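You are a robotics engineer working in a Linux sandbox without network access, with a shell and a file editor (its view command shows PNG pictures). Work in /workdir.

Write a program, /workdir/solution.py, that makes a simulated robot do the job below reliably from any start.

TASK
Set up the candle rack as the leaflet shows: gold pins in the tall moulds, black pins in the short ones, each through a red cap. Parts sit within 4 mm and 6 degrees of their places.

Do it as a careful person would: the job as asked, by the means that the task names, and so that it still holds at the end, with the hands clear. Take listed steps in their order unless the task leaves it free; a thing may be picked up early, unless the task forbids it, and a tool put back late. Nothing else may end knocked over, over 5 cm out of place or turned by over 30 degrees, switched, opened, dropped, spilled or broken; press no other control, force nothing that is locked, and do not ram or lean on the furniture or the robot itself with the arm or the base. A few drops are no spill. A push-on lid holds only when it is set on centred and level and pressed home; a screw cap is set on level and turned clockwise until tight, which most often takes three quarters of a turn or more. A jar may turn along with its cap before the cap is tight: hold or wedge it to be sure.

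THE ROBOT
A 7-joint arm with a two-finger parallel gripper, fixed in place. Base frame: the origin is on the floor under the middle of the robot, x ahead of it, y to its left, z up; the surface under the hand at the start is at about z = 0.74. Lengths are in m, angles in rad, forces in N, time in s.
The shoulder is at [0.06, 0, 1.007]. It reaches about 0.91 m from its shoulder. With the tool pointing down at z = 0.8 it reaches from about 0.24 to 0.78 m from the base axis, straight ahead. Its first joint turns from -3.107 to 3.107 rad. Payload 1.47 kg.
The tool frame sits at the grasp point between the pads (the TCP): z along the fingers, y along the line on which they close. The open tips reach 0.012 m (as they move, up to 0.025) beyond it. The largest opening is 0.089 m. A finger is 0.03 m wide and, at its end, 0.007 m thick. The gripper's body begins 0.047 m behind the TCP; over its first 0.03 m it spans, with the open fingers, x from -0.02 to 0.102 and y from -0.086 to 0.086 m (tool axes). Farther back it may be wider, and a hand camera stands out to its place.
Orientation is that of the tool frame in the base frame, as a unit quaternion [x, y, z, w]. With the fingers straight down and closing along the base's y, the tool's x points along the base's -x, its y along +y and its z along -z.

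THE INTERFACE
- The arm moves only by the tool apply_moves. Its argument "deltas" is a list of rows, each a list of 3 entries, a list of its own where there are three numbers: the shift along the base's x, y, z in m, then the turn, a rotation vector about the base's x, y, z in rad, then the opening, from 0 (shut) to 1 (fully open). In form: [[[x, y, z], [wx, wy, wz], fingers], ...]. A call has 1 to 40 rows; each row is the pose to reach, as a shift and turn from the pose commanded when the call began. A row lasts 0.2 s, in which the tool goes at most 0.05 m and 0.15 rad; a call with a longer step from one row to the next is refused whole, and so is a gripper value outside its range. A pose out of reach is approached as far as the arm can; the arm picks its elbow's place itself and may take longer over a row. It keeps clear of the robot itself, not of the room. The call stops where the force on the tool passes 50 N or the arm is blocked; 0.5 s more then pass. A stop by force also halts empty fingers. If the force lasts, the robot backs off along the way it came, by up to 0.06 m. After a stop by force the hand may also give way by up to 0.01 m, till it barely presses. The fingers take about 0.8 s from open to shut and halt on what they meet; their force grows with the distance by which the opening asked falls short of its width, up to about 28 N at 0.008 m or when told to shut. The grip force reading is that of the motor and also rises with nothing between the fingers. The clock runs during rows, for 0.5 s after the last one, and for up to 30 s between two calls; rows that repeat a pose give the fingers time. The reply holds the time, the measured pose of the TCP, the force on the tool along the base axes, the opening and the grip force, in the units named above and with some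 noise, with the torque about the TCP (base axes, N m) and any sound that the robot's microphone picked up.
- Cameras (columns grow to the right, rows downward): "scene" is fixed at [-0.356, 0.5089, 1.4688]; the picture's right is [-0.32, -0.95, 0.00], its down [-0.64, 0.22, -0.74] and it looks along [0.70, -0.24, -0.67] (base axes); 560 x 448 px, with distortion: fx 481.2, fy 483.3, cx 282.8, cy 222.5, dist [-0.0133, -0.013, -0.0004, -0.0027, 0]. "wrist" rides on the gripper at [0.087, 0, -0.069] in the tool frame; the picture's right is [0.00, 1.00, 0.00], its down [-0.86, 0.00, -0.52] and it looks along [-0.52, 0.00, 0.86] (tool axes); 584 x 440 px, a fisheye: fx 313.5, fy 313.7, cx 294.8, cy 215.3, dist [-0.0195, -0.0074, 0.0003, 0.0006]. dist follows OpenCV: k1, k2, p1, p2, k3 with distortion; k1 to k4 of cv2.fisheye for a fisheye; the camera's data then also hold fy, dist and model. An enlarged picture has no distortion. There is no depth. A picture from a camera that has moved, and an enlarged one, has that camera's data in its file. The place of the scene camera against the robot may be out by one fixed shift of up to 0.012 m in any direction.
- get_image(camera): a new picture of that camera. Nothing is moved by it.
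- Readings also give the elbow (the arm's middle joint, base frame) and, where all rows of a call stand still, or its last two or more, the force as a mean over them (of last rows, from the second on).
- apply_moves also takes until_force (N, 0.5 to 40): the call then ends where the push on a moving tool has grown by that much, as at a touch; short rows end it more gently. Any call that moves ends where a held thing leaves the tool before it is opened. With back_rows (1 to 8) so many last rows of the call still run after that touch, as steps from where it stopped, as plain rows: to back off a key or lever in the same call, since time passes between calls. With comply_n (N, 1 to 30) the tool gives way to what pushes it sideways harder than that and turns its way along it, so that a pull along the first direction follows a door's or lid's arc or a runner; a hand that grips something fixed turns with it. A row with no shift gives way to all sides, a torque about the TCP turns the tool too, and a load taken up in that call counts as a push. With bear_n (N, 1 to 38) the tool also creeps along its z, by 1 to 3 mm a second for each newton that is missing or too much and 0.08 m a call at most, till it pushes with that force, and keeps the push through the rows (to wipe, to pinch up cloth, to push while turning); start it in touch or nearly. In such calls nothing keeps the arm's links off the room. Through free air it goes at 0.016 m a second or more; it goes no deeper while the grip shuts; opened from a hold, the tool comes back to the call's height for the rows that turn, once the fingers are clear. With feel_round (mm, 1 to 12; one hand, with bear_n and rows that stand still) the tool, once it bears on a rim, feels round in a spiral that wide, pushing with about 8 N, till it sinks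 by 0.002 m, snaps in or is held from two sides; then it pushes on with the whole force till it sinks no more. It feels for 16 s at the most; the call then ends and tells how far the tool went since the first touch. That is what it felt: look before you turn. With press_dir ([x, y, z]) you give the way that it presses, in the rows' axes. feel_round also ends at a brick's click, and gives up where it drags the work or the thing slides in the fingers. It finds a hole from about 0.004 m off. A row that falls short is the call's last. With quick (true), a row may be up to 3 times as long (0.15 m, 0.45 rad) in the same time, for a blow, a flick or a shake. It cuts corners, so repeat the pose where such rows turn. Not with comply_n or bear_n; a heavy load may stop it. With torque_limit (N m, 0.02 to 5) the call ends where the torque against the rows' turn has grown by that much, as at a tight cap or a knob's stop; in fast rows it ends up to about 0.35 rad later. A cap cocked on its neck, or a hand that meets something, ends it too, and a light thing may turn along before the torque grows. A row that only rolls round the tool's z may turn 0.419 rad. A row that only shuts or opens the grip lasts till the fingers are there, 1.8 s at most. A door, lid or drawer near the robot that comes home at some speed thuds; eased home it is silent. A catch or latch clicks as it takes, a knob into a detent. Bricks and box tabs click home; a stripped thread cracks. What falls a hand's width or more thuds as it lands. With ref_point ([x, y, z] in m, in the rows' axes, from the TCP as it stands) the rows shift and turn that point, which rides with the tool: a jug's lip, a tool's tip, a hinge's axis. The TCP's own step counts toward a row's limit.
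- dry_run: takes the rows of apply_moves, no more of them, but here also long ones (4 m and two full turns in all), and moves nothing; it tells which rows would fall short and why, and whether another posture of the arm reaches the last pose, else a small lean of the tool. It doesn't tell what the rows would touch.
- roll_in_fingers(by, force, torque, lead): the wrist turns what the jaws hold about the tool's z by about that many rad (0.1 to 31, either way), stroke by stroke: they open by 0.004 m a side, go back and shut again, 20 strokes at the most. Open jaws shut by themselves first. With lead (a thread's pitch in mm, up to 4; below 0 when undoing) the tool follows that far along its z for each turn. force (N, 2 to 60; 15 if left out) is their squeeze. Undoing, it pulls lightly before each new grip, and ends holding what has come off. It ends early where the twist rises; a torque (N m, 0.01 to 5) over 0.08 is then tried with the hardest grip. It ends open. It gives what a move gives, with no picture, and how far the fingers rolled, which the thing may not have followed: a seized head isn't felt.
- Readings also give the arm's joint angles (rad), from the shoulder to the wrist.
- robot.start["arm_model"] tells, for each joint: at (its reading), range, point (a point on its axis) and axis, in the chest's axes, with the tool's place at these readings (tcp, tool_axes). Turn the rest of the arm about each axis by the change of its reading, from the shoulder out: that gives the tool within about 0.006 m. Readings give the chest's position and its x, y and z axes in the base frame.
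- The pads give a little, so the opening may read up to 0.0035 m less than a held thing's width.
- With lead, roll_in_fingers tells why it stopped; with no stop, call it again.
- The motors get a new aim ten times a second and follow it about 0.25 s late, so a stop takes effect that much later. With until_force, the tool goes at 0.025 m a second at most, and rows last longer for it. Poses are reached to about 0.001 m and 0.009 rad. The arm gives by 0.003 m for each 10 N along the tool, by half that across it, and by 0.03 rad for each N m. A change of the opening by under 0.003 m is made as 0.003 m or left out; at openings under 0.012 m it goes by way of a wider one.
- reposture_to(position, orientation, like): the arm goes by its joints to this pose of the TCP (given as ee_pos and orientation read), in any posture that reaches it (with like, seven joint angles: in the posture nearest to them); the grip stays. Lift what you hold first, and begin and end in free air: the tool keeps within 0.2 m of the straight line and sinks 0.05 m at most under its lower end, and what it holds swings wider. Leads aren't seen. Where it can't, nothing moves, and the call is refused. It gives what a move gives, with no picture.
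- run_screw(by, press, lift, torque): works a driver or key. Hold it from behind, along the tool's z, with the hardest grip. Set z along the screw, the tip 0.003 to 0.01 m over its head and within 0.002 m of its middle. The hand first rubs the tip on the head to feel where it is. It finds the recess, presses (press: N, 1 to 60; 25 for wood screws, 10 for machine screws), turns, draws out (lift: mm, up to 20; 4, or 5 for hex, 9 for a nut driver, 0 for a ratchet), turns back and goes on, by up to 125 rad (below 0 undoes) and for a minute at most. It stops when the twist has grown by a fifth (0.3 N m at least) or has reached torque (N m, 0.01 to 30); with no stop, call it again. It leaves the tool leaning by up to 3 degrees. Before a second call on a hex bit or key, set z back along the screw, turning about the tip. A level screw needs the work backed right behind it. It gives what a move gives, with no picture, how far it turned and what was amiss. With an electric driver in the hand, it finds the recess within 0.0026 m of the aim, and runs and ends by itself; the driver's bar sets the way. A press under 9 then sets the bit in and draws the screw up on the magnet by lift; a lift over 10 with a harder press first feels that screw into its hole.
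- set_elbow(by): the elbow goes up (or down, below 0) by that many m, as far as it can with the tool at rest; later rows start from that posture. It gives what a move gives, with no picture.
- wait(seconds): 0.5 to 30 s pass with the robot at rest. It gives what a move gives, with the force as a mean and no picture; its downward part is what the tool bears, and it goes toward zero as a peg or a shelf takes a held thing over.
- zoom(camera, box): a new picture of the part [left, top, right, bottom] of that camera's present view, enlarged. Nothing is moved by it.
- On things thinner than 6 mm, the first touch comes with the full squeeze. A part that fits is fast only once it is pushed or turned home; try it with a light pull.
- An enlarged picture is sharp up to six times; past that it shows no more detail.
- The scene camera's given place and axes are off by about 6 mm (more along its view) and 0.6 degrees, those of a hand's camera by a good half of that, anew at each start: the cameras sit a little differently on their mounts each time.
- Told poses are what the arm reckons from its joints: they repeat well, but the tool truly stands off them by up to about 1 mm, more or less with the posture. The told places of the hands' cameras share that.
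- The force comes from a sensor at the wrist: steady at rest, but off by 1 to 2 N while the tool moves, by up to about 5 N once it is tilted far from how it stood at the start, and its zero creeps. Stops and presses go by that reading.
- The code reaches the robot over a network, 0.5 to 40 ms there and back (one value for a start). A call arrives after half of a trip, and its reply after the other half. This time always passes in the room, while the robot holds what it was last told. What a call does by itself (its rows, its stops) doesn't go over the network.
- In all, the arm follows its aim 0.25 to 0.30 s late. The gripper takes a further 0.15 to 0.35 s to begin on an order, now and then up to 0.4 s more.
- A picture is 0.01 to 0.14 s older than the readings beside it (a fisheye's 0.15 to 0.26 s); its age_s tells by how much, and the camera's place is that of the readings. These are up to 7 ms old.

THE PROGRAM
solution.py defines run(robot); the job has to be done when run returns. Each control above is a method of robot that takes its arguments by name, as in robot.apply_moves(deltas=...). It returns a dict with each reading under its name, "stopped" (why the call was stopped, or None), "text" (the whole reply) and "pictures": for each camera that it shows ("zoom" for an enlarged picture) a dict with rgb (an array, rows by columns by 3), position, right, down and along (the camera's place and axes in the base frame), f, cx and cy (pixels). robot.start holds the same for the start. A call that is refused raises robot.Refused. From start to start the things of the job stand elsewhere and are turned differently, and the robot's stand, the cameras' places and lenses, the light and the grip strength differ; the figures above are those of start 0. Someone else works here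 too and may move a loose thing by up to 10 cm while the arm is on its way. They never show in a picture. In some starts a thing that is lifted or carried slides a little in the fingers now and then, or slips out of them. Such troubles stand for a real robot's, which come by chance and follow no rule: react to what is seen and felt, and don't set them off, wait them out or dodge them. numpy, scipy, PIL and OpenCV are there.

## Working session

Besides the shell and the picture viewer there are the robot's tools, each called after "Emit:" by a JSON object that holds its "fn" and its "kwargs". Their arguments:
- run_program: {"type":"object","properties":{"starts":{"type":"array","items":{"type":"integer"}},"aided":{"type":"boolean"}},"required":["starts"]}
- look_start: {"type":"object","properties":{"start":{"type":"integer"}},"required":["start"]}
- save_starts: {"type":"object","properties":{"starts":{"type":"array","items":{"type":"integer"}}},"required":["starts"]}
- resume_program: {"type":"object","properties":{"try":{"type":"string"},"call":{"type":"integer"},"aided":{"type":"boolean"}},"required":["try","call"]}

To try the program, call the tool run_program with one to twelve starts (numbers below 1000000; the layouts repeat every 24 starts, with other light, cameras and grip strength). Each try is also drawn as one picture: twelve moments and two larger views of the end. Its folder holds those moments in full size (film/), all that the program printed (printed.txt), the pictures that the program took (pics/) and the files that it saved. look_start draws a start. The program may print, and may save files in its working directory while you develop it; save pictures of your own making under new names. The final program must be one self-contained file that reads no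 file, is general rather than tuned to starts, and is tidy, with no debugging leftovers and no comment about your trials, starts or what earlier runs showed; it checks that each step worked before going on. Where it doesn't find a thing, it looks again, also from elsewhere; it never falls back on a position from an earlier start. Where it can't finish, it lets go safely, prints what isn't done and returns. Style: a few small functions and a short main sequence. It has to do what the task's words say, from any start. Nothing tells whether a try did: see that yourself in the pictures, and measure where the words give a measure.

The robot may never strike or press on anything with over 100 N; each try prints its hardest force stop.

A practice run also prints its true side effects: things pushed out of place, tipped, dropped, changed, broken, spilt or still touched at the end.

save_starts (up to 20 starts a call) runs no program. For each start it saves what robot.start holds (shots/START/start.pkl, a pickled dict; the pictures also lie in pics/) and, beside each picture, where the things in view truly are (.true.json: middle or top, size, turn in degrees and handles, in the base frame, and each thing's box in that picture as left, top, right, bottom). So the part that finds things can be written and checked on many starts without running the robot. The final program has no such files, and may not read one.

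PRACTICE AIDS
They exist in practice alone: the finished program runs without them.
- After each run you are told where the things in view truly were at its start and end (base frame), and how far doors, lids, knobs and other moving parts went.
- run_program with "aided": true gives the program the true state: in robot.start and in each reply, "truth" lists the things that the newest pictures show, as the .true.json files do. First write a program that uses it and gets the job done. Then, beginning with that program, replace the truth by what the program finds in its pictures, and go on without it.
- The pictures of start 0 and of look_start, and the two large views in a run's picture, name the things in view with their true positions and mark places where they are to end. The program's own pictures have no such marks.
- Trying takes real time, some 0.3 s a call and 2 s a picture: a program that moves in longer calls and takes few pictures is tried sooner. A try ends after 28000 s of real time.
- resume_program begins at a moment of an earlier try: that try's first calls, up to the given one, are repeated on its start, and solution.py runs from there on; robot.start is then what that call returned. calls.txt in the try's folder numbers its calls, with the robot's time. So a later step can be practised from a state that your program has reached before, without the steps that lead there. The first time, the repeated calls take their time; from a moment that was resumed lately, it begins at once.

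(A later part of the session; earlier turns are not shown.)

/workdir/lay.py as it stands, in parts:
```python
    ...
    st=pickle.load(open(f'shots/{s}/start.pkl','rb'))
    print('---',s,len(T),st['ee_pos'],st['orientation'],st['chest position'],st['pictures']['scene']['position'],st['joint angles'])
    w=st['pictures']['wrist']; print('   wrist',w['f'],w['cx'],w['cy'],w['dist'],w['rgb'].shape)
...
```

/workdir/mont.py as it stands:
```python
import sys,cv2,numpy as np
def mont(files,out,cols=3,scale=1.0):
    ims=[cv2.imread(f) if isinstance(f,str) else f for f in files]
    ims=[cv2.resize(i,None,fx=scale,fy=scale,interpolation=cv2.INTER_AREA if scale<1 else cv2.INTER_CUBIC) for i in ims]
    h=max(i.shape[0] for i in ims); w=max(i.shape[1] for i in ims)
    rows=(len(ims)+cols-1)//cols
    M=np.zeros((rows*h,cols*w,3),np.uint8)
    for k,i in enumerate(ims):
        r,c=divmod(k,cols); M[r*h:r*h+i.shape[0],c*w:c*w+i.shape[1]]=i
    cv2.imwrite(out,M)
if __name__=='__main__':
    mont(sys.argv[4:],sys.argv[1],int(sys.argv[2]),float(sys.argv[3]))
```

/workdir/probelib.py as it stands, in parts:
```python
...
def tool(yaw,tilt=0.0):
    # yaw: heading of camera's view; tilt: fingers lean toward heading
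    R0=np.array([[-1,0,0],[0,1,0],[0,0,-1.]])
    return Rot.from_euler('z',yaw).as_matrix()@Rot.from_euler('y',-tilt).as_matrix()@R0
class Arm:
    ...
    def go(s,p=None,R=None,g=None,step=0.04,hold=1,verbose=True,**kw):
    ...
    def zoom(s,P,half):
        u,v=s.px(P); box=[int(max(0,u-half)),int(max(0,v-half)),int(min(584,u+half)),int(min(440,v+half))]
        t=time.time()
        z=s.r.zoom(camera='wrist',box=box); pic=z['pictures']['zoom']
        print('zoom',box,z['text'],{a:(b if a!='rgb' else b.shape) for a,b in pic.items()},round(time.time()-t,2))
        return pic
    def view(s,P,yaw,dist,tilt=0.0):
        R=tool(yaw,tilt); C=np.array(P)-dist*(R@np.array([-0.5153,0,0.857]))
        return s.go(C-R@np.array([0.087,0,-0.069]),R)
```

View /workdir/m.png

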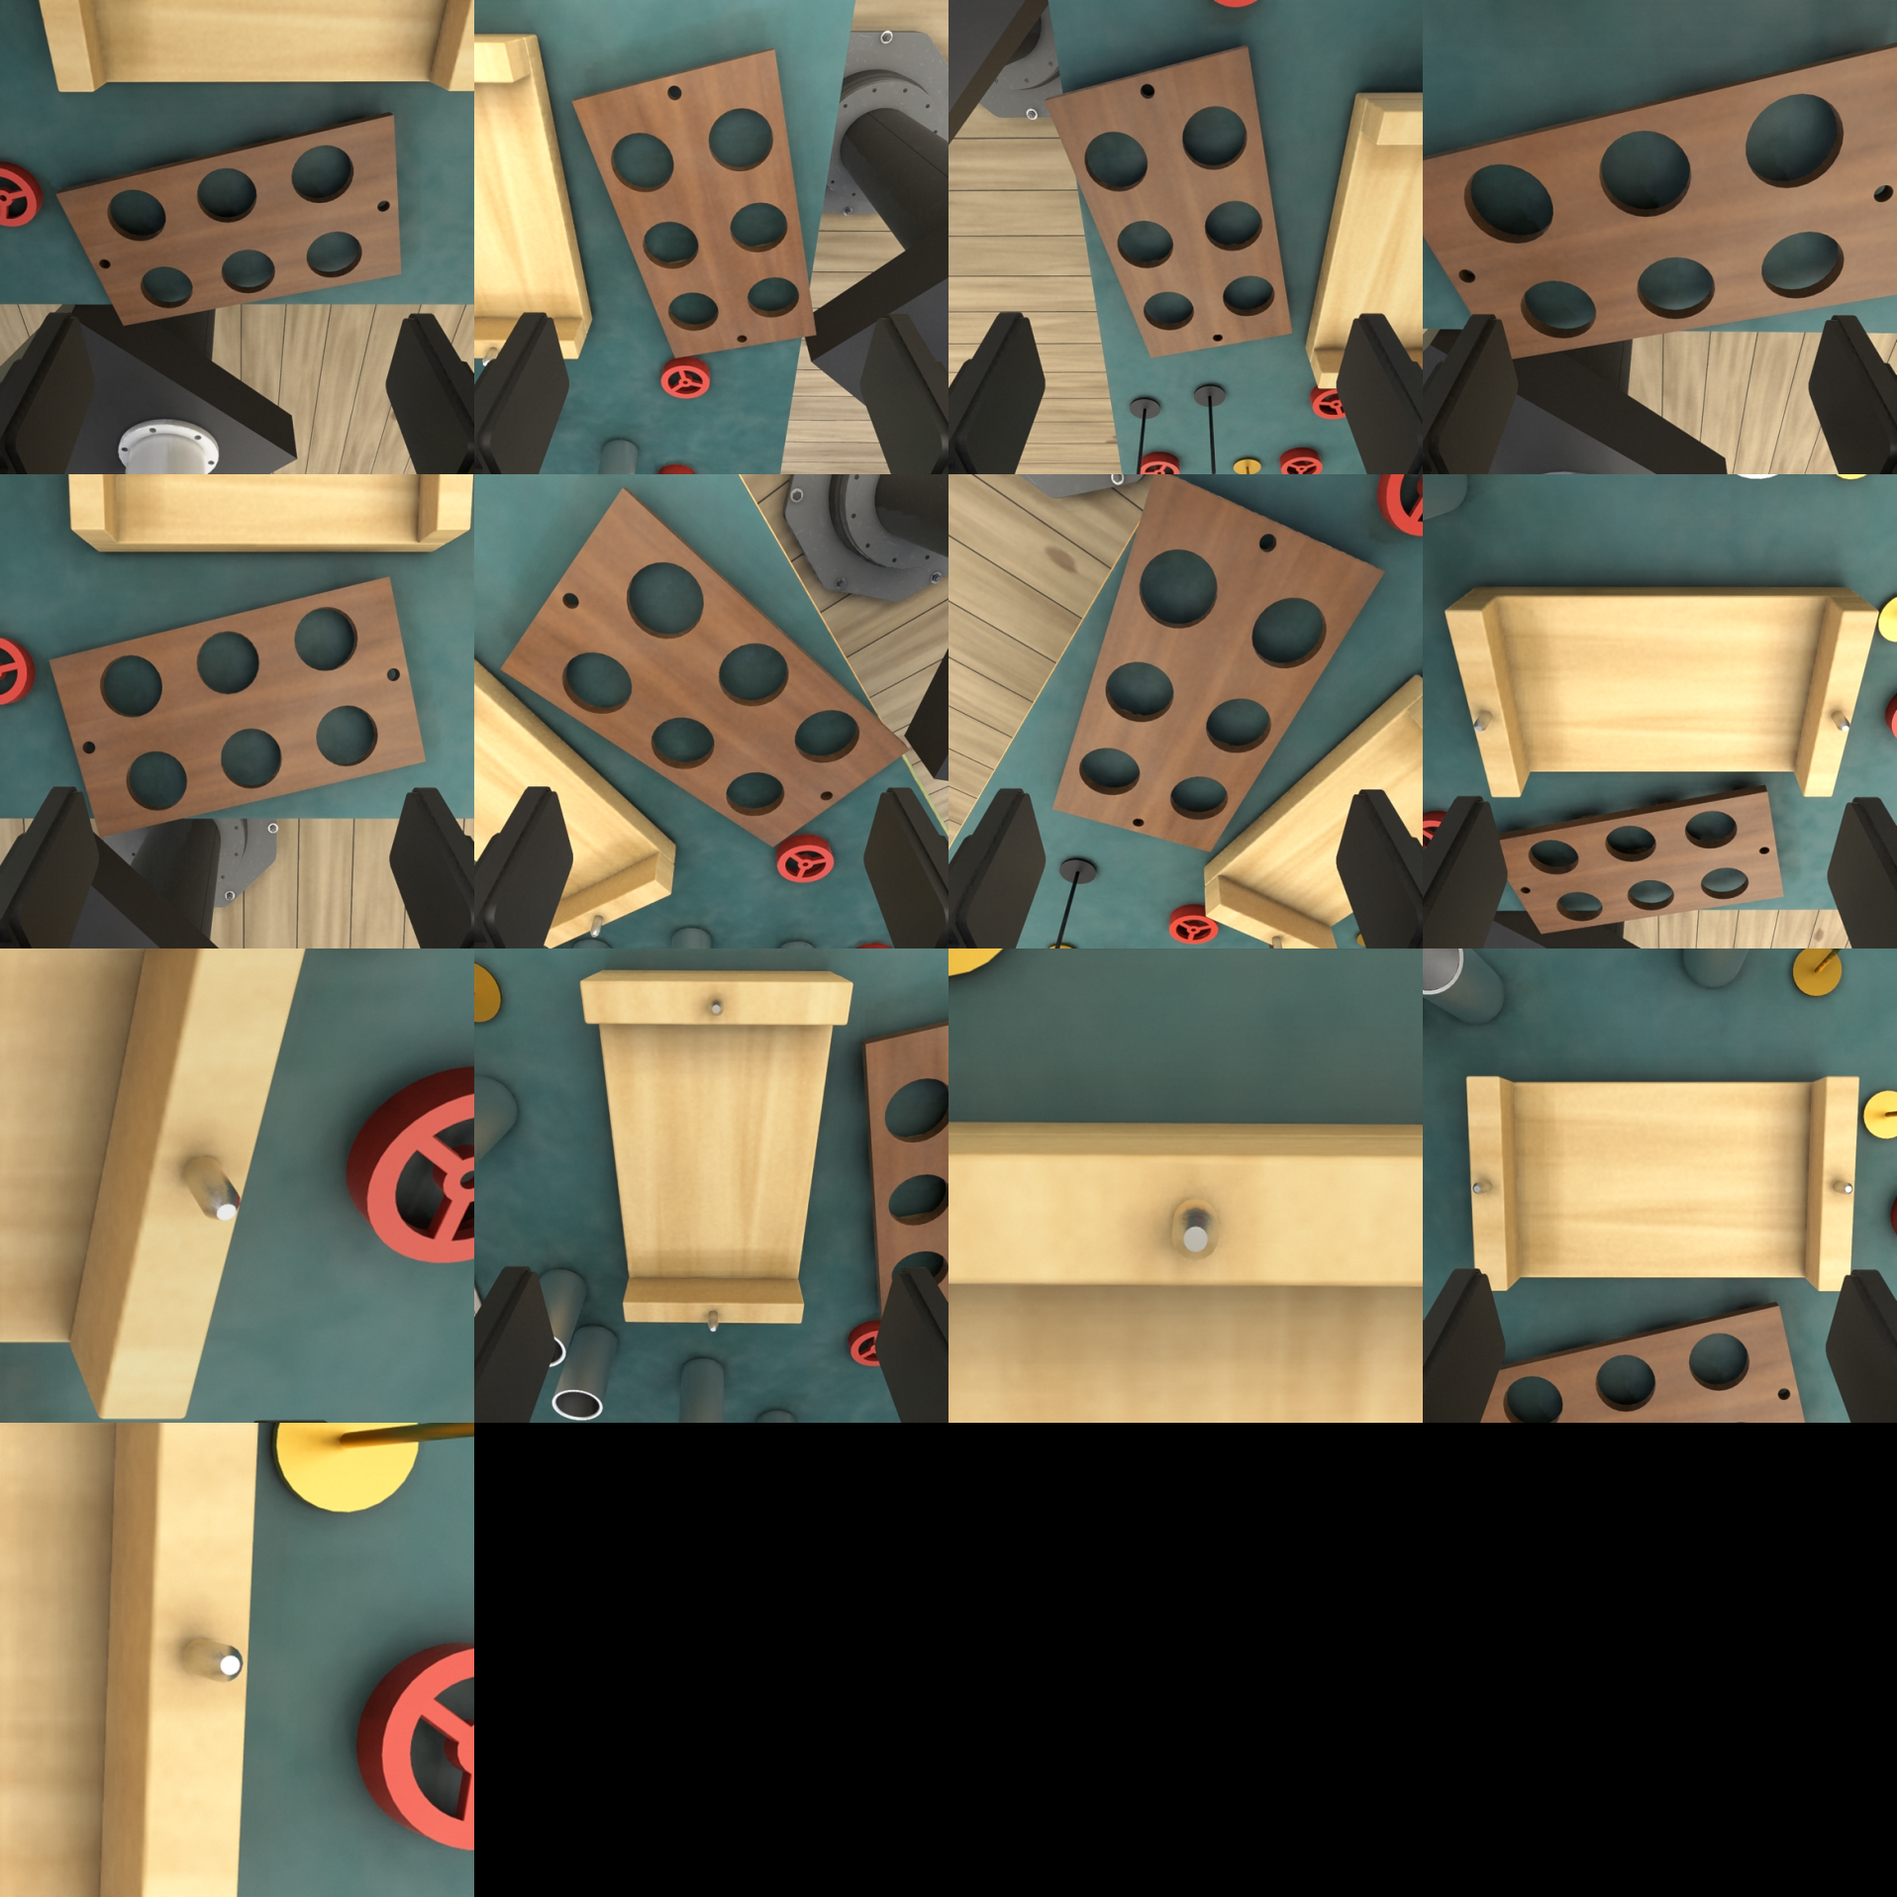

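```bash
cd /workdir; mkdir -p dev; cat > dev/geo.py <<'E'
import numpy as np, cv2, json, glob
from scipy.spatial.transform import Rotation as Rot
from scipy.optimize import least_squares
def load(f):
    d=json.load(open(f.replace('.png','.json'))); d['rgb']=cv2.imread(f)[:,:,::-1].copy(); return d
class V:
    def __init__(s,d):
        s.d=d; s.img=cv2.GaussianBlur(d['rgb'].astype(np.float32),(0,0),0.7)
        s.R=Rot.from_matrix(np.array([d['right'],d['down'],d['along']]).T).as_matrix(); s.C=np.array(d['position'])
    def proj(s,P,he=np.zeros(6)):
        R=s.R@Rot.from_rotvec(he[3:]).as_matrix(); C=s.C+s.R@he[:3]
        q=(P-C)@R; d=s.d
        if d.get('model')=='fisheye':
            r=np.hypot(q[...,0],q[...,1])+1e-12; th=np.arctan2(r,q[...,2]); k=d['dist']
            m=th*(1+k[0]*th**2+k[1]*th**4+k[2]*th**6+k[3]*th**8)/r
        else: m=1/q[...,2]
        return np.stack([d['cx']+d['f']*q[...,0]*m,d['cy']+d.get('fy',d['f'])*q[...,1]*m],-1)
    def edges(s,uv,n,reach):
        S=np.arange(-reach-2,reach+2.1,0.5); t=np.stack([-n[:,1],n[:,0]],1)
        prof=0
        for k in(-1.5,0,1.5):
            p=(uv[:,None]+S[None,:,None]*n[:,None]+k*t[:,None]).astype(np.float32)
            prof=prof+cv2.remap(s.img,p[...,0],p[...,1],cv2.INTER_LINEAR)/3
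        g=np.linalg.norm(prof[:,2:]-prof[:,:-2],axis=-1); S=S[1:-1]
        pk=(g[:,1:-1]>=g[:,:-2])&(g[:,1:-1]>g[:,2:])
        sc=g[:,1:-1]*pk*np.exp(-0.5*(S[1:-1]/reach)**2)
        i=sc.argmax(1)+1; r=np.arange(len(i)); a,b,c=g[r,i-1],g[r,i],g[r,i+1]
        off=S[i]+0.5*0.5*(a-c)/np.minimum(a-2*b+c,-1e-6)
        h,w=s.img.shape[:2]
        ok=(sc.max(1)>2.5)&(uv[:,0]>3)&(uv[:,0]<w-4)&(uv[:,1]>3)&(uv[:,1]<h-4)
        return off,ok
def circle(c,r,n=40):
    a=np.arange(n)*2*np.pi/n; o=np.stack([np.cos(a),np.sin(a),0*a],1)
    return np.array(c)+r*o,np.stack([-np.sin(a),np.cos(a),0*a],1),o
def line(a,b,n=20):
    a,b=np.array(a,float),np.array(b,float); s=np.linspace(0.06,0.94,n)[:,None]
    return a+(b-a)*s,np.tile((b-a)/np.linalg.norm(b-a),(n,1))
def place(P,x,y,z,yaw): return P@Rot.from_euler('z',yaw).as_matrix().T+[x,y,z]
def bundle(views,model,x0,free,reaches,draw=None,prior=None):
    x=dict(x0)
    def he(x): return np.array([x['h%d'%i] for i in range(6)])
    for reach in reaches:
        M=[]
        for k,v in enumerate(views):
            P,T,vis=model(x,v,k); uv=v.proj(P,he(x)); t=v.proj(P+1e-4*T,he(x))-uv; t/=np.linalg.norm(t,axis=1)[:,None]+1e-12
            n=np.stack([t[:,1],-t[:,0]],1); off,ok=v.edges(uv,n,reach); M.append((uv+off[:,None]*n,n,ok&vis))
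        def res(z,split=False):
            y=dict(x); y.update({k:x[k]+a*1e-3 for k,a in zip(free,z)})
            r=[(((v.proj(model(y,v,k)[0],he(y))-m[0])*m[1]).sum(1))[m[2]] for k,(v,m) in enumerate(zip(views,M))]
            return r if split else np.concatenate(r)
        s=least_squares(res,np.zeros(len(free)),loss='cauchy',f_scale=max(0.3,reach/6),max_nfev=15)
        rs=res(s.x,True)
        x.update({k:x[k]+a*1e-3 for k,a in zip(free,s.x)})
    print('median res',[round(float(np.median(abs(r))),2) for r in rs])
    print({k:round(x[k]*1000,2) for k in free})
    if draw:
        ims=[]
        for k,v in enumerate(views):
            im=cv2.resize(v.d['rgb'][:,:,::-1],None,fx=2,fy=2,interpolation=cv2.INTER_CUBIC); P,T,vis=model(x,v,k)
            for p in v.proj(P,he(x))[vis]: cv2.circle(im,(int((p[0]*2+0.5)*16),int((p[1]*2+0.5)*16)),20,(255,0,255),-1,cv2.LINE_AA,4)
            ims.append(im)
        import sys; sys.path.insert(0,'/workdir'); from mont import mont
        mont(ims,draw,min(len(ims),3),0.6 if len(ims)>2 else 0.8)
    return x
E
cat > dev/g1.py <<'E'
from geo import *
fs=[f'../runs/005_start0/pics/{n}_zoom.png' for n in '024 028 033 037 040 044 049'.split()]+[f'../runs/004_start0/pics/{n}_zoom.png' for n in '005 012'.split()]
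views=[V(load(f)) for f in fs]
def plate(x,v,k):
    Ps,Ts=[],[]
    for i in(-1,0,1):
        for j in(-1,1):
            P,T,o=circle([i*x['px'],j*x['py'],0],x['r']); Ps.append(P);Ts.append(T)
    for i in(-1,1):
        P,T,o=circle([i*x['dx'],0,0],x['dr'],12); Ps.append(P);Ts.append(T)
        P,T=line([i*x['L'],-x['W'],0],[i*x['L'],x['W'],0]); Ps.append(P);Ts.append(T)
        P,T=line([-x['L'],i*x['W'],0],[x['L'],i*x['W'],0]); Ps.append(P);Ts.append(T)
    P=place(np.concatenate(Ps),x['x']+x.get(f'x{k}',0),x['y']+x.get(f'y{k}',0),x['z']+x.get(f'z{k}',0),x['yaw']); T=place(np.concatenate(Ts),0,0,0,x['yaw'])
    return P,T,np.ones(len(P),bool)
x=dict(x=0.356,y=0.171,z=0.763,yaw=np.radians(-31),px=0.074,py=0.037,r=0.023,dx=0.1175,dr=0.005,L=0.128,W=0.07,**{f'h{i}':0 for i in range(6)})
H=[f'h{i}' for i in range(6)]
x=bundle(views,plate,x,['x','y','yaw']+H,[10,8,6,4,3,2])
x=bundle(views,plate,x,['x','y','z','yaw','px','py','r','dx','dr','L','W']+H,[3,2,2],draw='../m.png')
json.dump(x,open('he0.json','w'))
fr=[f'{a}{k}' for k in range(len(views)) for a in 'xyz']
x.update({k:0 for k in fr})
x=bundle(views,plate,x,fr+['px','py','r','dx','dr','W'],[2,2])
E
cd dev; time python3 g1.py
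```

```text
median res [0.16, 0.41, 0.34, 0.23, 0.53, 0.36, 0.34, 0.24, 0.5]
{'x': np.float64(354.95), 'y': np.float64(172.53), 'yaw': np.float64(-542.08), 'h0': np.float64(-1.33), 'h1': np.float64(-0.21), 'h2': np.float64(-6.52), 'h3': np.float64(-2.08), 'h4': np.float64(-0.69), 'h5': np.float64(-8.03)}
median res [0.16, 0.35, 0.3, 0.24, 0.81, 0.28, 0.37, 0.22, 0.3]
{'x': np.float64(354.96), 'y': np.float64(172.55), 'z': np.float64(763.61), 'yaw': np.float64(-541.99), 'px': np.float64(74.04), 'py': np.float64(37.01), 'r': np.float64(23.05), 'dx': np.float64(117.03), 'dr': np.float64(4.63), 'L': np.float64(128.05), 'W': np.float64(69.98), 'h0': np.float64(-1.32), 'h1': np.float64(0.14), 'h2': np.float64(-7.09), 'h3': np.float64(-1.87), 'h4': np.float64(-0.69), 'h5': np.float64(-8.31)}
median res [0.15, 0.1, 0.1, 0.15, 0.07, 0.13, 0.12, 0.06, 0.17]
{'x0': np.float64(0.1), 'y0': np.float64(0.07), 'z0': np.float64(0.06), 'x1': np.float64(0.08), 'y1': np.float64(0.13), 'z1': np.float64(0.59), 'x2': np.float64(0.14), 'y2': np.float64(-0.19), 'z2': np.float64(-1.08), 'x3': np.float64(0.11), 'y3': np.float64(-0.1), 'z3': np.float64(-0.05), 'x4': np.float64(-0.27), 'y4': np.float64(-0.69), 'z4': np.float64(-0.2), 'x5': np.float64(0.22), 'y5': np.float64(0.02), 'z5': np.float64(0.2), 'x6': np.float64(0.22), 'y6': np.float64(-0.26), 'z6': np.float64(-0.57), 'x7': np.float64(-0.13), 'y7': np.float64(0.2), 'z7': np.float64(-0.09), 'x8': np.float64(-0.1), 'y8': np.float64(-0.1), 'z8': np.float64(0.61), 'px': np.float64(74.02), 'py': np.float64(37.02), 'r': np.float64(23.05), 'dx': np.float64(117.03), 'dr': np.float64(4.62), 'W': np.float64(70.02)}
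real	0m6.038s
user	0m8.554s
sys	0m0.194s
```

View /workdir/m.png

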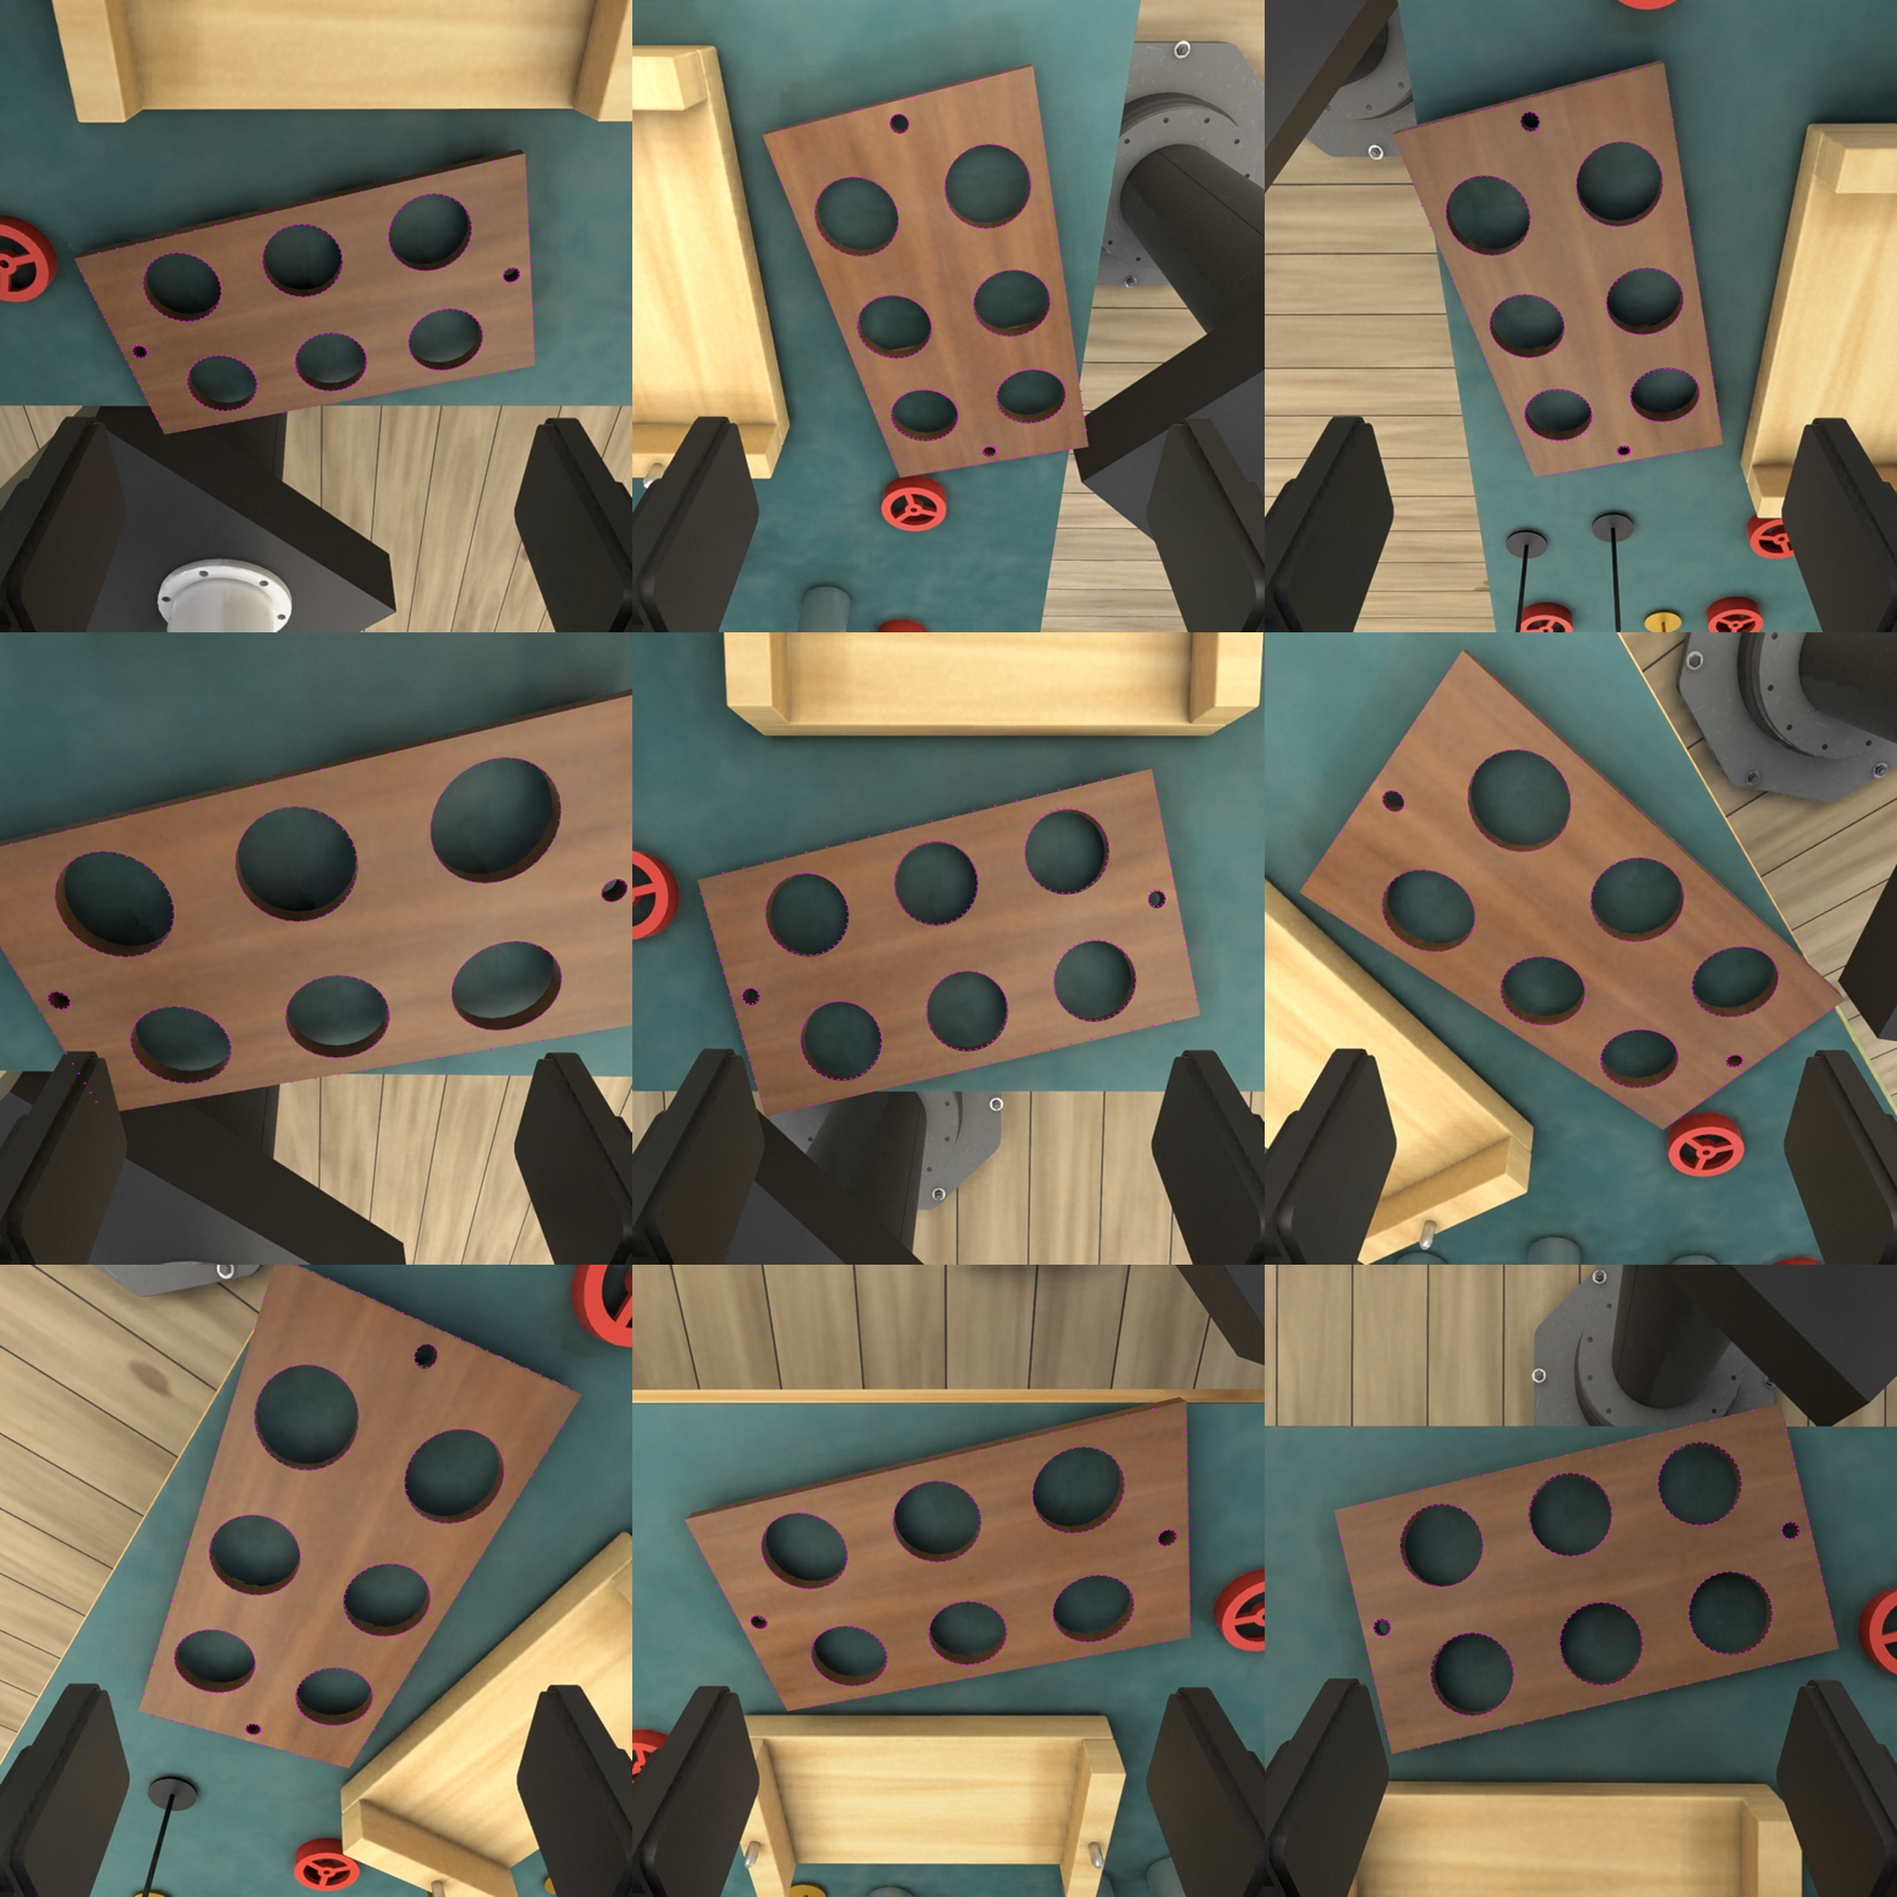

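```bash
cd /workdir; cat probelib.py > solution.py; cat >> solution.py <<'E'
def szoom(robot,P,half):
    c=robot.start['pictures']['scene']; v=np.array(P)-c['position']
    u=c['cx']+c['f']*(v@c['right'])/(v@c['along']); w=c['cy']+c['f']*(v@c['down'])/(v@c['along'])
    robot.zoom(camera='scene',box=[int(max(0,u-half*1.25)),int(max(0,w-half)),int(min(560,u+half*1.25)),int(min(448,w+half))])
def run(robot):
    a=Arm(robot)
    R=tool(np.radians(45+180))
    a.last=robot.reposture_to(position=[0.33,0.25,1.0],orientation=list(Rot.from_matrix(R).as_quat()),like=[0.75,-0.4,0,2.0,0,1.4,0])
    def look(P,yaw,dist,tilt,half):
        a.view(P,np.radians(yaw),dist,np.radians(tilt)); a.last=robot.wait(seconds=0.5); a.zoom(P,half)
    cap=[0.244,0.326,0.75]
    look(cap,240,0.3,0,45)
    look(cap,240,0.2,0,50)
    rng=np.random.default_rng(0); cmd=np.zeros(3)
    for k in range(10):
        d=rng.normal(size=3)*0.0006; cmd+=d
        a.last=robot.apply_moves(deltas=[[list(d),[0,0,0],1]]*4); print('CMD',list(np.round(cmd,5)))
        robot.zoom(camera='wrist',box=[245,165,345,265])
    look(cap,240,0.2,-30,50)
    a.go(a.p+[0,0,0.15])
    m=[0.205,0.489,0.85]
    look(m,250,0.25,0,45); look(m,250,0.2,-30,45); look([0.205,0.489,0.80],250,0.25,10,80)
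    a.go(a.p+[0,0,0.05])
    m=[0.438,0.529,0.812]
    look(m,235,0.25,-30,45)
    a.go([0.4,0.2,1.05],tool(np.radians(200)))
    look([0.531,0.029,0.79],180,0.25,0,70); look([0.531,0.029,0.745],180,0.25,-30,45)
    a.go(a.p+[0,0,0.08])
    look([0.668,-0.034,0.81],180,0.27,-20,70); look([0.668,-0.034,0.81],90,0.27,0,70); a.zoom([0.668,-0.034,0.742],45)
    a.go([0.45,0.2,1.05],tool(np.radians(200)))
    a.go([0.506,0.293,0.9],tool(np.radians(225)),g=0)
    for g in [0.0,0.2,0.4,0.55,0.65,0.8,1.0]:
        a.go([0.506,0.293,0.795],tool(np.radians(225)),g=g,hold=6)
        a.go([0.506,0.293,0.76],step=0.001,until_force=3)
        w=robot.wait(seconds=0.5)
        print('TOUCH',g,a.last['width'],a.p,w['ee_pos'],w['force'])
        a.go(a.p+[0,0,0.02])
    a.go([0.506,0.293,0.95])
    # plate
    P=np.array([0.355,0.1725,0.7635])
    a.go(P+[0,0,0.15],tool(np.radians(-31+180)),g=0.65)
    a.go(P+[0,0,0.05],hold=3); robot.get_image(camera='wrist')
    a.go(P+[0,0,0.006],step=0.01,until_force=5)
    a.go(g=0.0,hold=6); robot.get_image(camera='wrist'); szoom(robot,P,60)
    a.go(a.p+[0,0,0.12],step=0.01,hold=3); robot.get_image(camera='wrist'); szoom(robot,P+[0,0,0.05],80)
    print(robot.wait(seconds=1)['text'])
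    a.go([0.506,0.293,0.87],tool(np.radians(-45+180)),step=0.02,hold=3); robot.get_image(camera='wrist'); szoom(robot,[0.43,0.23,0.78],90)
    a.go([0.506,0.293,0.835],hold=3); robot.get_image(camera='wrist')
    a.go([0.506,0.293,0.79],step=0.005,until_force=6); robot.get_image(camera='wrist'); szoom(robot,[0.506,0.293,0.79],60)
    a.go(g=0.6,hold=5); a.go(a.p+[0,0,0.12]); robot.get_image(camera='wrist'); szoom(robot,[0.506,0.293,0.79],60)
    look([0.506,0.293,0.79],225,0.3,0,140)
    look([0.356,0.171,0.75],225,0.3,0,140)
E
```

```text
(no output)
```

Emit:
{"fn": "run_program", "kwargs": {"starts": [0]}}

```text
start 0: the program ran to its end; ended at 144 s after 119 calls; force stops 0; side effects: none; picture: runs/006_start0/film.png
truly, at the start (base frame, m): candle rack middle [0.506, 0.293, 0.775], turned -45.0 degrees; hole plate middle [0.356, 0.171, 0.758], turned -31.0 degrees; tall candle mould middle [0.205, 0.489, 0.795], turned -135.0 degrees; long wick pin middle [0.663, 0.207, 0.805], turned -157.0 degrees; centring cap middle [0.114, 0.483, 0.746], turned -147.0 degrees; tall candle mould middle [0.65, 0.384, 0.795], turned -141.0 degrees; long wick pin middle [0.697, 0.322, 0.805], turned 81.0 degrees; centring cap middle [0.157, 0.637, 0.746], turned -41.0 degrees; tall candle mould middle [0.328, 0.486, 0.795], turned -162.0 degrees; long wick pin middle [0.668, -0.034, 0.805], turned -139.0 degrees; centring cap middle [0.244, 0.326, 0.746], turned -32.0 degrees; short candle mould middle [0.505, 0.492, 0.776], turned -160.0 degrees; short wick pin middle [0.531, 0.029, 0.786], turned -147.0 degrees; centring cap middle [0.585, -0.113, 0.746], turned 111.0 degrees; short candle mould middle [0.438, 0.529, 0.776], turned -65.0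 degrees; short wick pin middle [0.494, -0.04, 0.786], turned -10.0 degrees
truly, at the end (base frame, m): candle rack middle [0.506, 0.293, 0.775], turned -45.0 degrees; hole plate middle [0.356, 0.172, 0.758], turned -32.0 degrees; tall candle mould middle [0.205, 0.489, 0.795], turned -135.0 degrees; long wick pin middle [0.663, 0.207, 0.805], turned -157.0 degrees; centring cap middle [0.114, 0.483, 0.746], turned -147.0 degrees; tall candle mould middle [0.65, 0.384, 0.795], turned -141.0 degrees; long wick pin middle [0.697, 0.322, 0.805], turned 81.0 degrees; centring cap middle [0.157, 0.637, 0.746], turned -41.0 degrees; tall candle mould middle [0.328, 0.486, 0.795], turned -162.0 degrees; long wick pin middle [0.668, -0.034, 0.805], turned -139.0 degrees; centring cap middle [0.244, 0.326, 0.746], turned -32.0 degrees; short candle mould middle [0.505, 0.492, 0.776], turned -160.0 degrees; short wick pin middle [0.531, 0.029, 0.786], turned -147.0 degrees; centring cap middle [0.585, -0.113, 0.746], turned 111.0 degrees; short candle mould middle [0.438, 0.529, 0.776], turned -65.0 degrees; short wick pin middle [0.494, -0.04, 0.786], turned -10.0 degrees
.4] w 0.058 0.1 None [] 0.69
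go [0.355  0.1725 0.8135] err [-1.   0.   0.4] [0. 0. 0.] t 117.0 F [0.0, -0.1, 0.4] w 0.058 0.1 None [] 0.75
go [0.355  0.1725 0.7695] err [-0.1  0.7 -0.1] [-0.0005 -0.0019  0.    ] t 119.6 F [0.2, 0.0, 0.4] w 0.058 0.0 None [] 0.68
go [0.3549 0.1732 0.7694] err [0.  0.  0.3] [-0.      0.      0.0019] t 122.2 F [0.0, 0.3, 1.0] w 0.0372 27.6 None [] 1.16
go [0.3549 0.1732 0.8897] err [  0.3  -0.4 -76.3] [0. 0. 0.] t 123.6 F [0.4, 0.2, 0.2] w 0.0 22.4 stopped in row 5: the held thing left the tool; the commanded pose is now the measured one [] 0.68
t: 125.2
ee_pos: [0.3552, 0.1728, 0.8134]
orientation: [0.964, -0.266, 0.002, 0.0]
force: [0.1, 0.0, 0.2]
mean force: [0.12, 0.02, 0.2]
wrist_torque: [0.02, 0.02, 0.01]
width: 0.0
finger_force: 23.1
joint angles: [0.6, -0.134, -0.072, 2.697, -0.021, 0.578, 1.086]
elbow: [0.0728, 0.004, 1.3041]
chest position: [-0.0001, 0.0001, 1.0071]
chest axes: [[1.0, 0.0, 0.0], [0.0, 1.0, 0.0], [0.0, 0.0, 1.0]]
go [0.506 0.293 0.87 ] err [-0.2  0.2  0.1] [ 0.0045  0.0003 -0.0005] t 128.6 F [0.2, 0.1, 0.4] w 0.0 23.0 None [] 1.14
go [0.506 0.293 0.835] err [-0.4 -0.3 -0.1] [-0.0052 -0.0022  0.0018] t 130.0 F [0.1, 0.0, 0.4] w 0.0 22.6 None [] 0.5
go [0.506 0.293 0.79 ] err [ 0.8 -0.1  0.2] [ 0.      0.     -0.0018] t 132.6 F [0.1, 0.1, 0.4] w 0.0 22.9 None [] 0.76
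go [0.5068 0.2929 0.7902] err [0.  0.1 0.1] [0. 0. 0.] t 135.3 F [0.2, 0.1, 0.4] w 0.0536 0.0 None [] 0.78
go [0.5068 0.293  0.9103] err [-0.3 -0.3  0.1] [-0.     -0.      0.0018] t 136.7 F [0.3, 0.1, 0.1] w 0.0536 0.0 None [] 0.45
go [0.5538 0.3408 0.9781] err [ 0.01  0.31 -0.1 ] [-0.0011 -0.0026  0.0005] t 139.9 F [0.2, -0.1, 0.4] w 0.0536 0.0 None [] 0.81
zoom [154, 75, 434, 355] 1.78 times; it has an f, cx and cy of its own {'position': array([0.6152, 0.403 , 1.0463]), 'right': array([ 7.066e-01, -7.076e-01,  1.000e-04]), 'down': array([-0.6055, -0.6046,  0.5175]), 'along': array([-0.3662, -0.3657, -0.8556]), 'f': 557.7, 'cx': 293.8, 'cy': 292.5, 'age_s': 0.26, 'rgb': (584, 584, 3)} 0.63
go [0.4038 0.2188 0.9381] err [-0.39 -0.39 -0.2 ] [0.0029 0.0034 0.0005] t 142.7 F [0.4, 0.0, 0.6] w 0.0536 0.0 None [] 0.42
zoom [155, 74, 435, 354] 1.78 times; it has an f, cx and cy of its own {'position': array([0.4656, 0.2803, 1.0067]), 'right': array([ 0.7067, -0.7075, -0.0064]), 'down': array([-0.6025, -0.6065,  0.5187]), 'along': array([-0.3709, -0.3628, -0.8549]), 'f': 556.7, 'cx': 291.3, 'cy': 295.0, 'age_s': 0.23, 'rgb': (584, 584, 3)} 0.67
```

```bash
cd /workdir; grep -E 'TOUCH|CMD' runs/006_start0/printed.txt; grep -E '^go' runs/006_start0/printed.txt | cut -c1-150 | head -20; ls runs/006_start0/pics/*.png | xargs -n1 basename | tr '\n' ' '; python3 mont.py m.png 4 0.82 $(ls runs/006_start0/pics/*.png | sed -n '15,30p')
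```

```text
CMD [np.float64(8e-05), np.float64(-8e-05), np.float64(0.00038)]
CMD [np.float64(0.00014), np.float64(-0.0004), np.float64(0.0006)]
CMD [np.float64(0.00092), np.float64(0.00017), np.float64(0.00018)]
CMD [np.float64(0.00016), np.float64(-0.00021), np.float64(0.0002)]
CMD [np.float64(-0.00123), np.float64(-0.00034), np.float64(-0.00054)]
CMD [np.float64(-0.00167), np.float64(-0.00066), np.float64(-0.00073)]
CMD [np.float64(-0.00143), np.float64(-4e-05), np.float64(-0.00081)]
CMD [np.float64(-0.00061), np.float64(-0.00044), np.float64(-0.0006)]
CMD [np.float64(-6e-05), np.float64(-0.00038), np.float64(-0.00105)]
CMD [np.float64(-0.00062), np.float64(-0.00066), np.float64(-0.00091)]
TOUCH 0.0 0.0 [0.5063 0.293  0.789 ] [0.5064, 0.293, 0.789] [0.1, 0.0, 0.1]
TOUCH 0.2 0.018 [0.5068 0.2933 0.7899] [0.5069, 0.2933, 0.7899] [0.1, -0.1, 0.4]
TOUCH 0.4 0.036 [0.5061 0.2937 0.7891] [0.5062, 0.2938, 0.7891] [0.3, -0.2, 0.4]
TOUCH 0.55 0.0488 [0.5063 0.2929 0.7876] [0.5064, 0.2929, 0.7876] [-0.2, -0.4, 0.4]
TOUCH 0.65 0.058 [0.5057 0.2934 0.7861] [0.5057, 0.2934, 0.7862] [0.4, -0.2, 0.4]
TOUCH 0.8 0.0708 [0.5054 0.2934 0.7834] [0.5055, 0.2934, 0.7834] [0.2, -0.2, 0.8]
TOUCH 1.0 0.0888 [0.5063 0.2933 0.7772] [0.5064, 0.2934, 0.7772] [0.2, 0.3, 0.6]
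go [0.2778 0.3845 0.9381] err [-0.79  0.27  0.2 ] [ 0.      0.     -0.0017] t 5.0 F [-0.2, 0.0, 0.0] w 0.0888 0.0 None [] 0.6
go [0.252  0.3399 0.8524] err [ 0.27 -0.61  0.  ] [ 0.001  -0.0017 -0.0027] t 7.4 F [0.0, -0.1, 0.1] w 0.0888 0.0 None [] 0.42
go [0.2254 0.2937 0.8467] err [-0.95 -0.7   0.19] [ 0.0003 -0.0004  0.0052] t 24.2 F [0.6, 0.1, 0.4] w 0.0888 0.1 None [] 0.48
go [0.2246 0.2934 0.9969] err [ 0.3 -0.5  0.3] [ 0.001  -0.0017 -0.0003] t 26.9 F [0.7, -0.2, 0.5] w 0.0888 0.0 None [] 0.43
go [0.2193 0.5283 0.9952] err [-0.2   0.2  -1.05] [-0.0044 -0.0007 -0.0036] t 28.8 F [0.2, 0.0, -0.1] w 0.0888 0.0 None [] 0.51
go [0.1922 0.454  0.9467] err [0.25 0.34 0.19] [-0.0065  0.0018  0.0064] t 31.5 F [0.9, -0.1, 0.3] w 0.0888 0.1 None [] 0.54
go [0.2277 0.5514 0.9358] err [-0.51 -0.01 -0.28] [ 0.0077 -0.0007 -0.0019] t 34.3 F [0.1, 0.0, 0.0] w 0.0888 0.1 None [] 0.57
go [0.2271 0.5513 0.9858] err [0.  0.1 0.3] [-0.0039  0.0021 -0.0001] t 36.5 F [0.0, -0.3, 0.1] w 0.0888 0.1 None [] 0.39
go [0.4171 0.4992 0.9587] err [ 0.38 -0.38  0.1 ] [-0.0057 -0.0038 -0.0019] t 38.7 F [0.6, 0.2, 0.3] w 0.0888 0.1 None [] 0.59
go [0.4  0.2  1.05] err [-0.4  0.3 -0.5] [ 0.0082 -0.0006  0.0006] t 42.1 F [0.0, 0.0, 0.2] w 0.0888 0.0 None [] 0.66
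go [0.5728 0.029  0.9353] err [ 0.17 -0.3   0.65] [ 0.     0.004 -0.002] t 44.3 F [-0.5, -0.8, 0.3] w 0.0888 0.0 None [] 0.68
go [0.4946 0.029  0.8917] err [-0.4  0.6 -0.2] [-0.0019 -0.0047 -0.0005] t 46.9 F [0.3, -0.5, 0.3] w 0.0888 0.0 None [] 0.48
go [0.4945 0.0296 0.9716] err [-0.1 -0.6  0.4] [-0.      0.0019 -0.    ] t 49.2 F [0.4, -0.5, 0.1] w 0.0888 0.2 None [] 0.34
go [ 0.6614 -0.034   0.9804] err [ 0.45  0.6  -0.93] [-0.0023  0.0013  0.0016] t 50.9 F [0.4, -0.1, 0.4] w 0.0888 0.0 None [] 0.52
go [ 0.668  -0.0861  0.9724] err [ 0.   -0.37  0.71] [-0.0028 -0.0028 -0.0028] t 55.2 F [0.3, 0.0, 0.0] w 0.0888 0.1 None [] 1.0
go [0.45 0.2  1.05] err [-0.7  0.1 -0.3] [-0.0046  0.0032 -0.0013] t 59.8 F [0.3, 0.1, 0.3] w 0.0888 0.1 None [] 0.88
go [0.506 0.293 0.9  ] err [ 0.1 -0.1  0.2] [ 0.0015 -0.0037  0.0005] t 62.2 F [0.2, -0.1, 0.4] w 0.0 21.2 None [] 0.6
go [0.506 0.293 0.795] err [0.4 0.  0.2] [-0.0008  0.0018  0.0005] t 64.5 F [0.3, -0.3, 0.1] w 0.0 20.7 None [] 0.96
go [0.506 0.293 0.76 ] err [ 0.3  0.  29. ] [0. 0. 0.] t 66.7 F [0.0, 0.0, 0.4] w 0.0 21.3 stopped in row 8: the force on the tool changed by as much 
go [0.5063 0.293  0.809 ] err [-0.5 -0.3  0. ] [0. 0. 0.] t 68.7 F [0.1, -0.1, 0.0] w 0.0 21.9 None [] 0.64
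000_scene.png 000_wrist.png 005_zoom.png 008_zoom.png 010_zoom.png 013_zoom.png 015_zoom.png 017_zoom.png 019_zoom.png 022_zoom.png 024_zoom.png 026_zoom.png 028_zoom.png 031_zoom.png 034_zoom.png 039_zoom.png 042_zoom.png 046_zoom.png 051_zoom.png 056_zoom.png 059_zoom.png 064_zoom.png 068_zoom.png 069_zoom.png 112_wrist.png 116_wrist.png 117_zoom.png 119_wrist.png 120_zoom.png 123_wrist.png 125_zoom.png 127_wrist.png 129_wrist.png 130_zoom.png 134_wrist.png 135_zoom.png 138_zoom.png 141_zoom.png 
```

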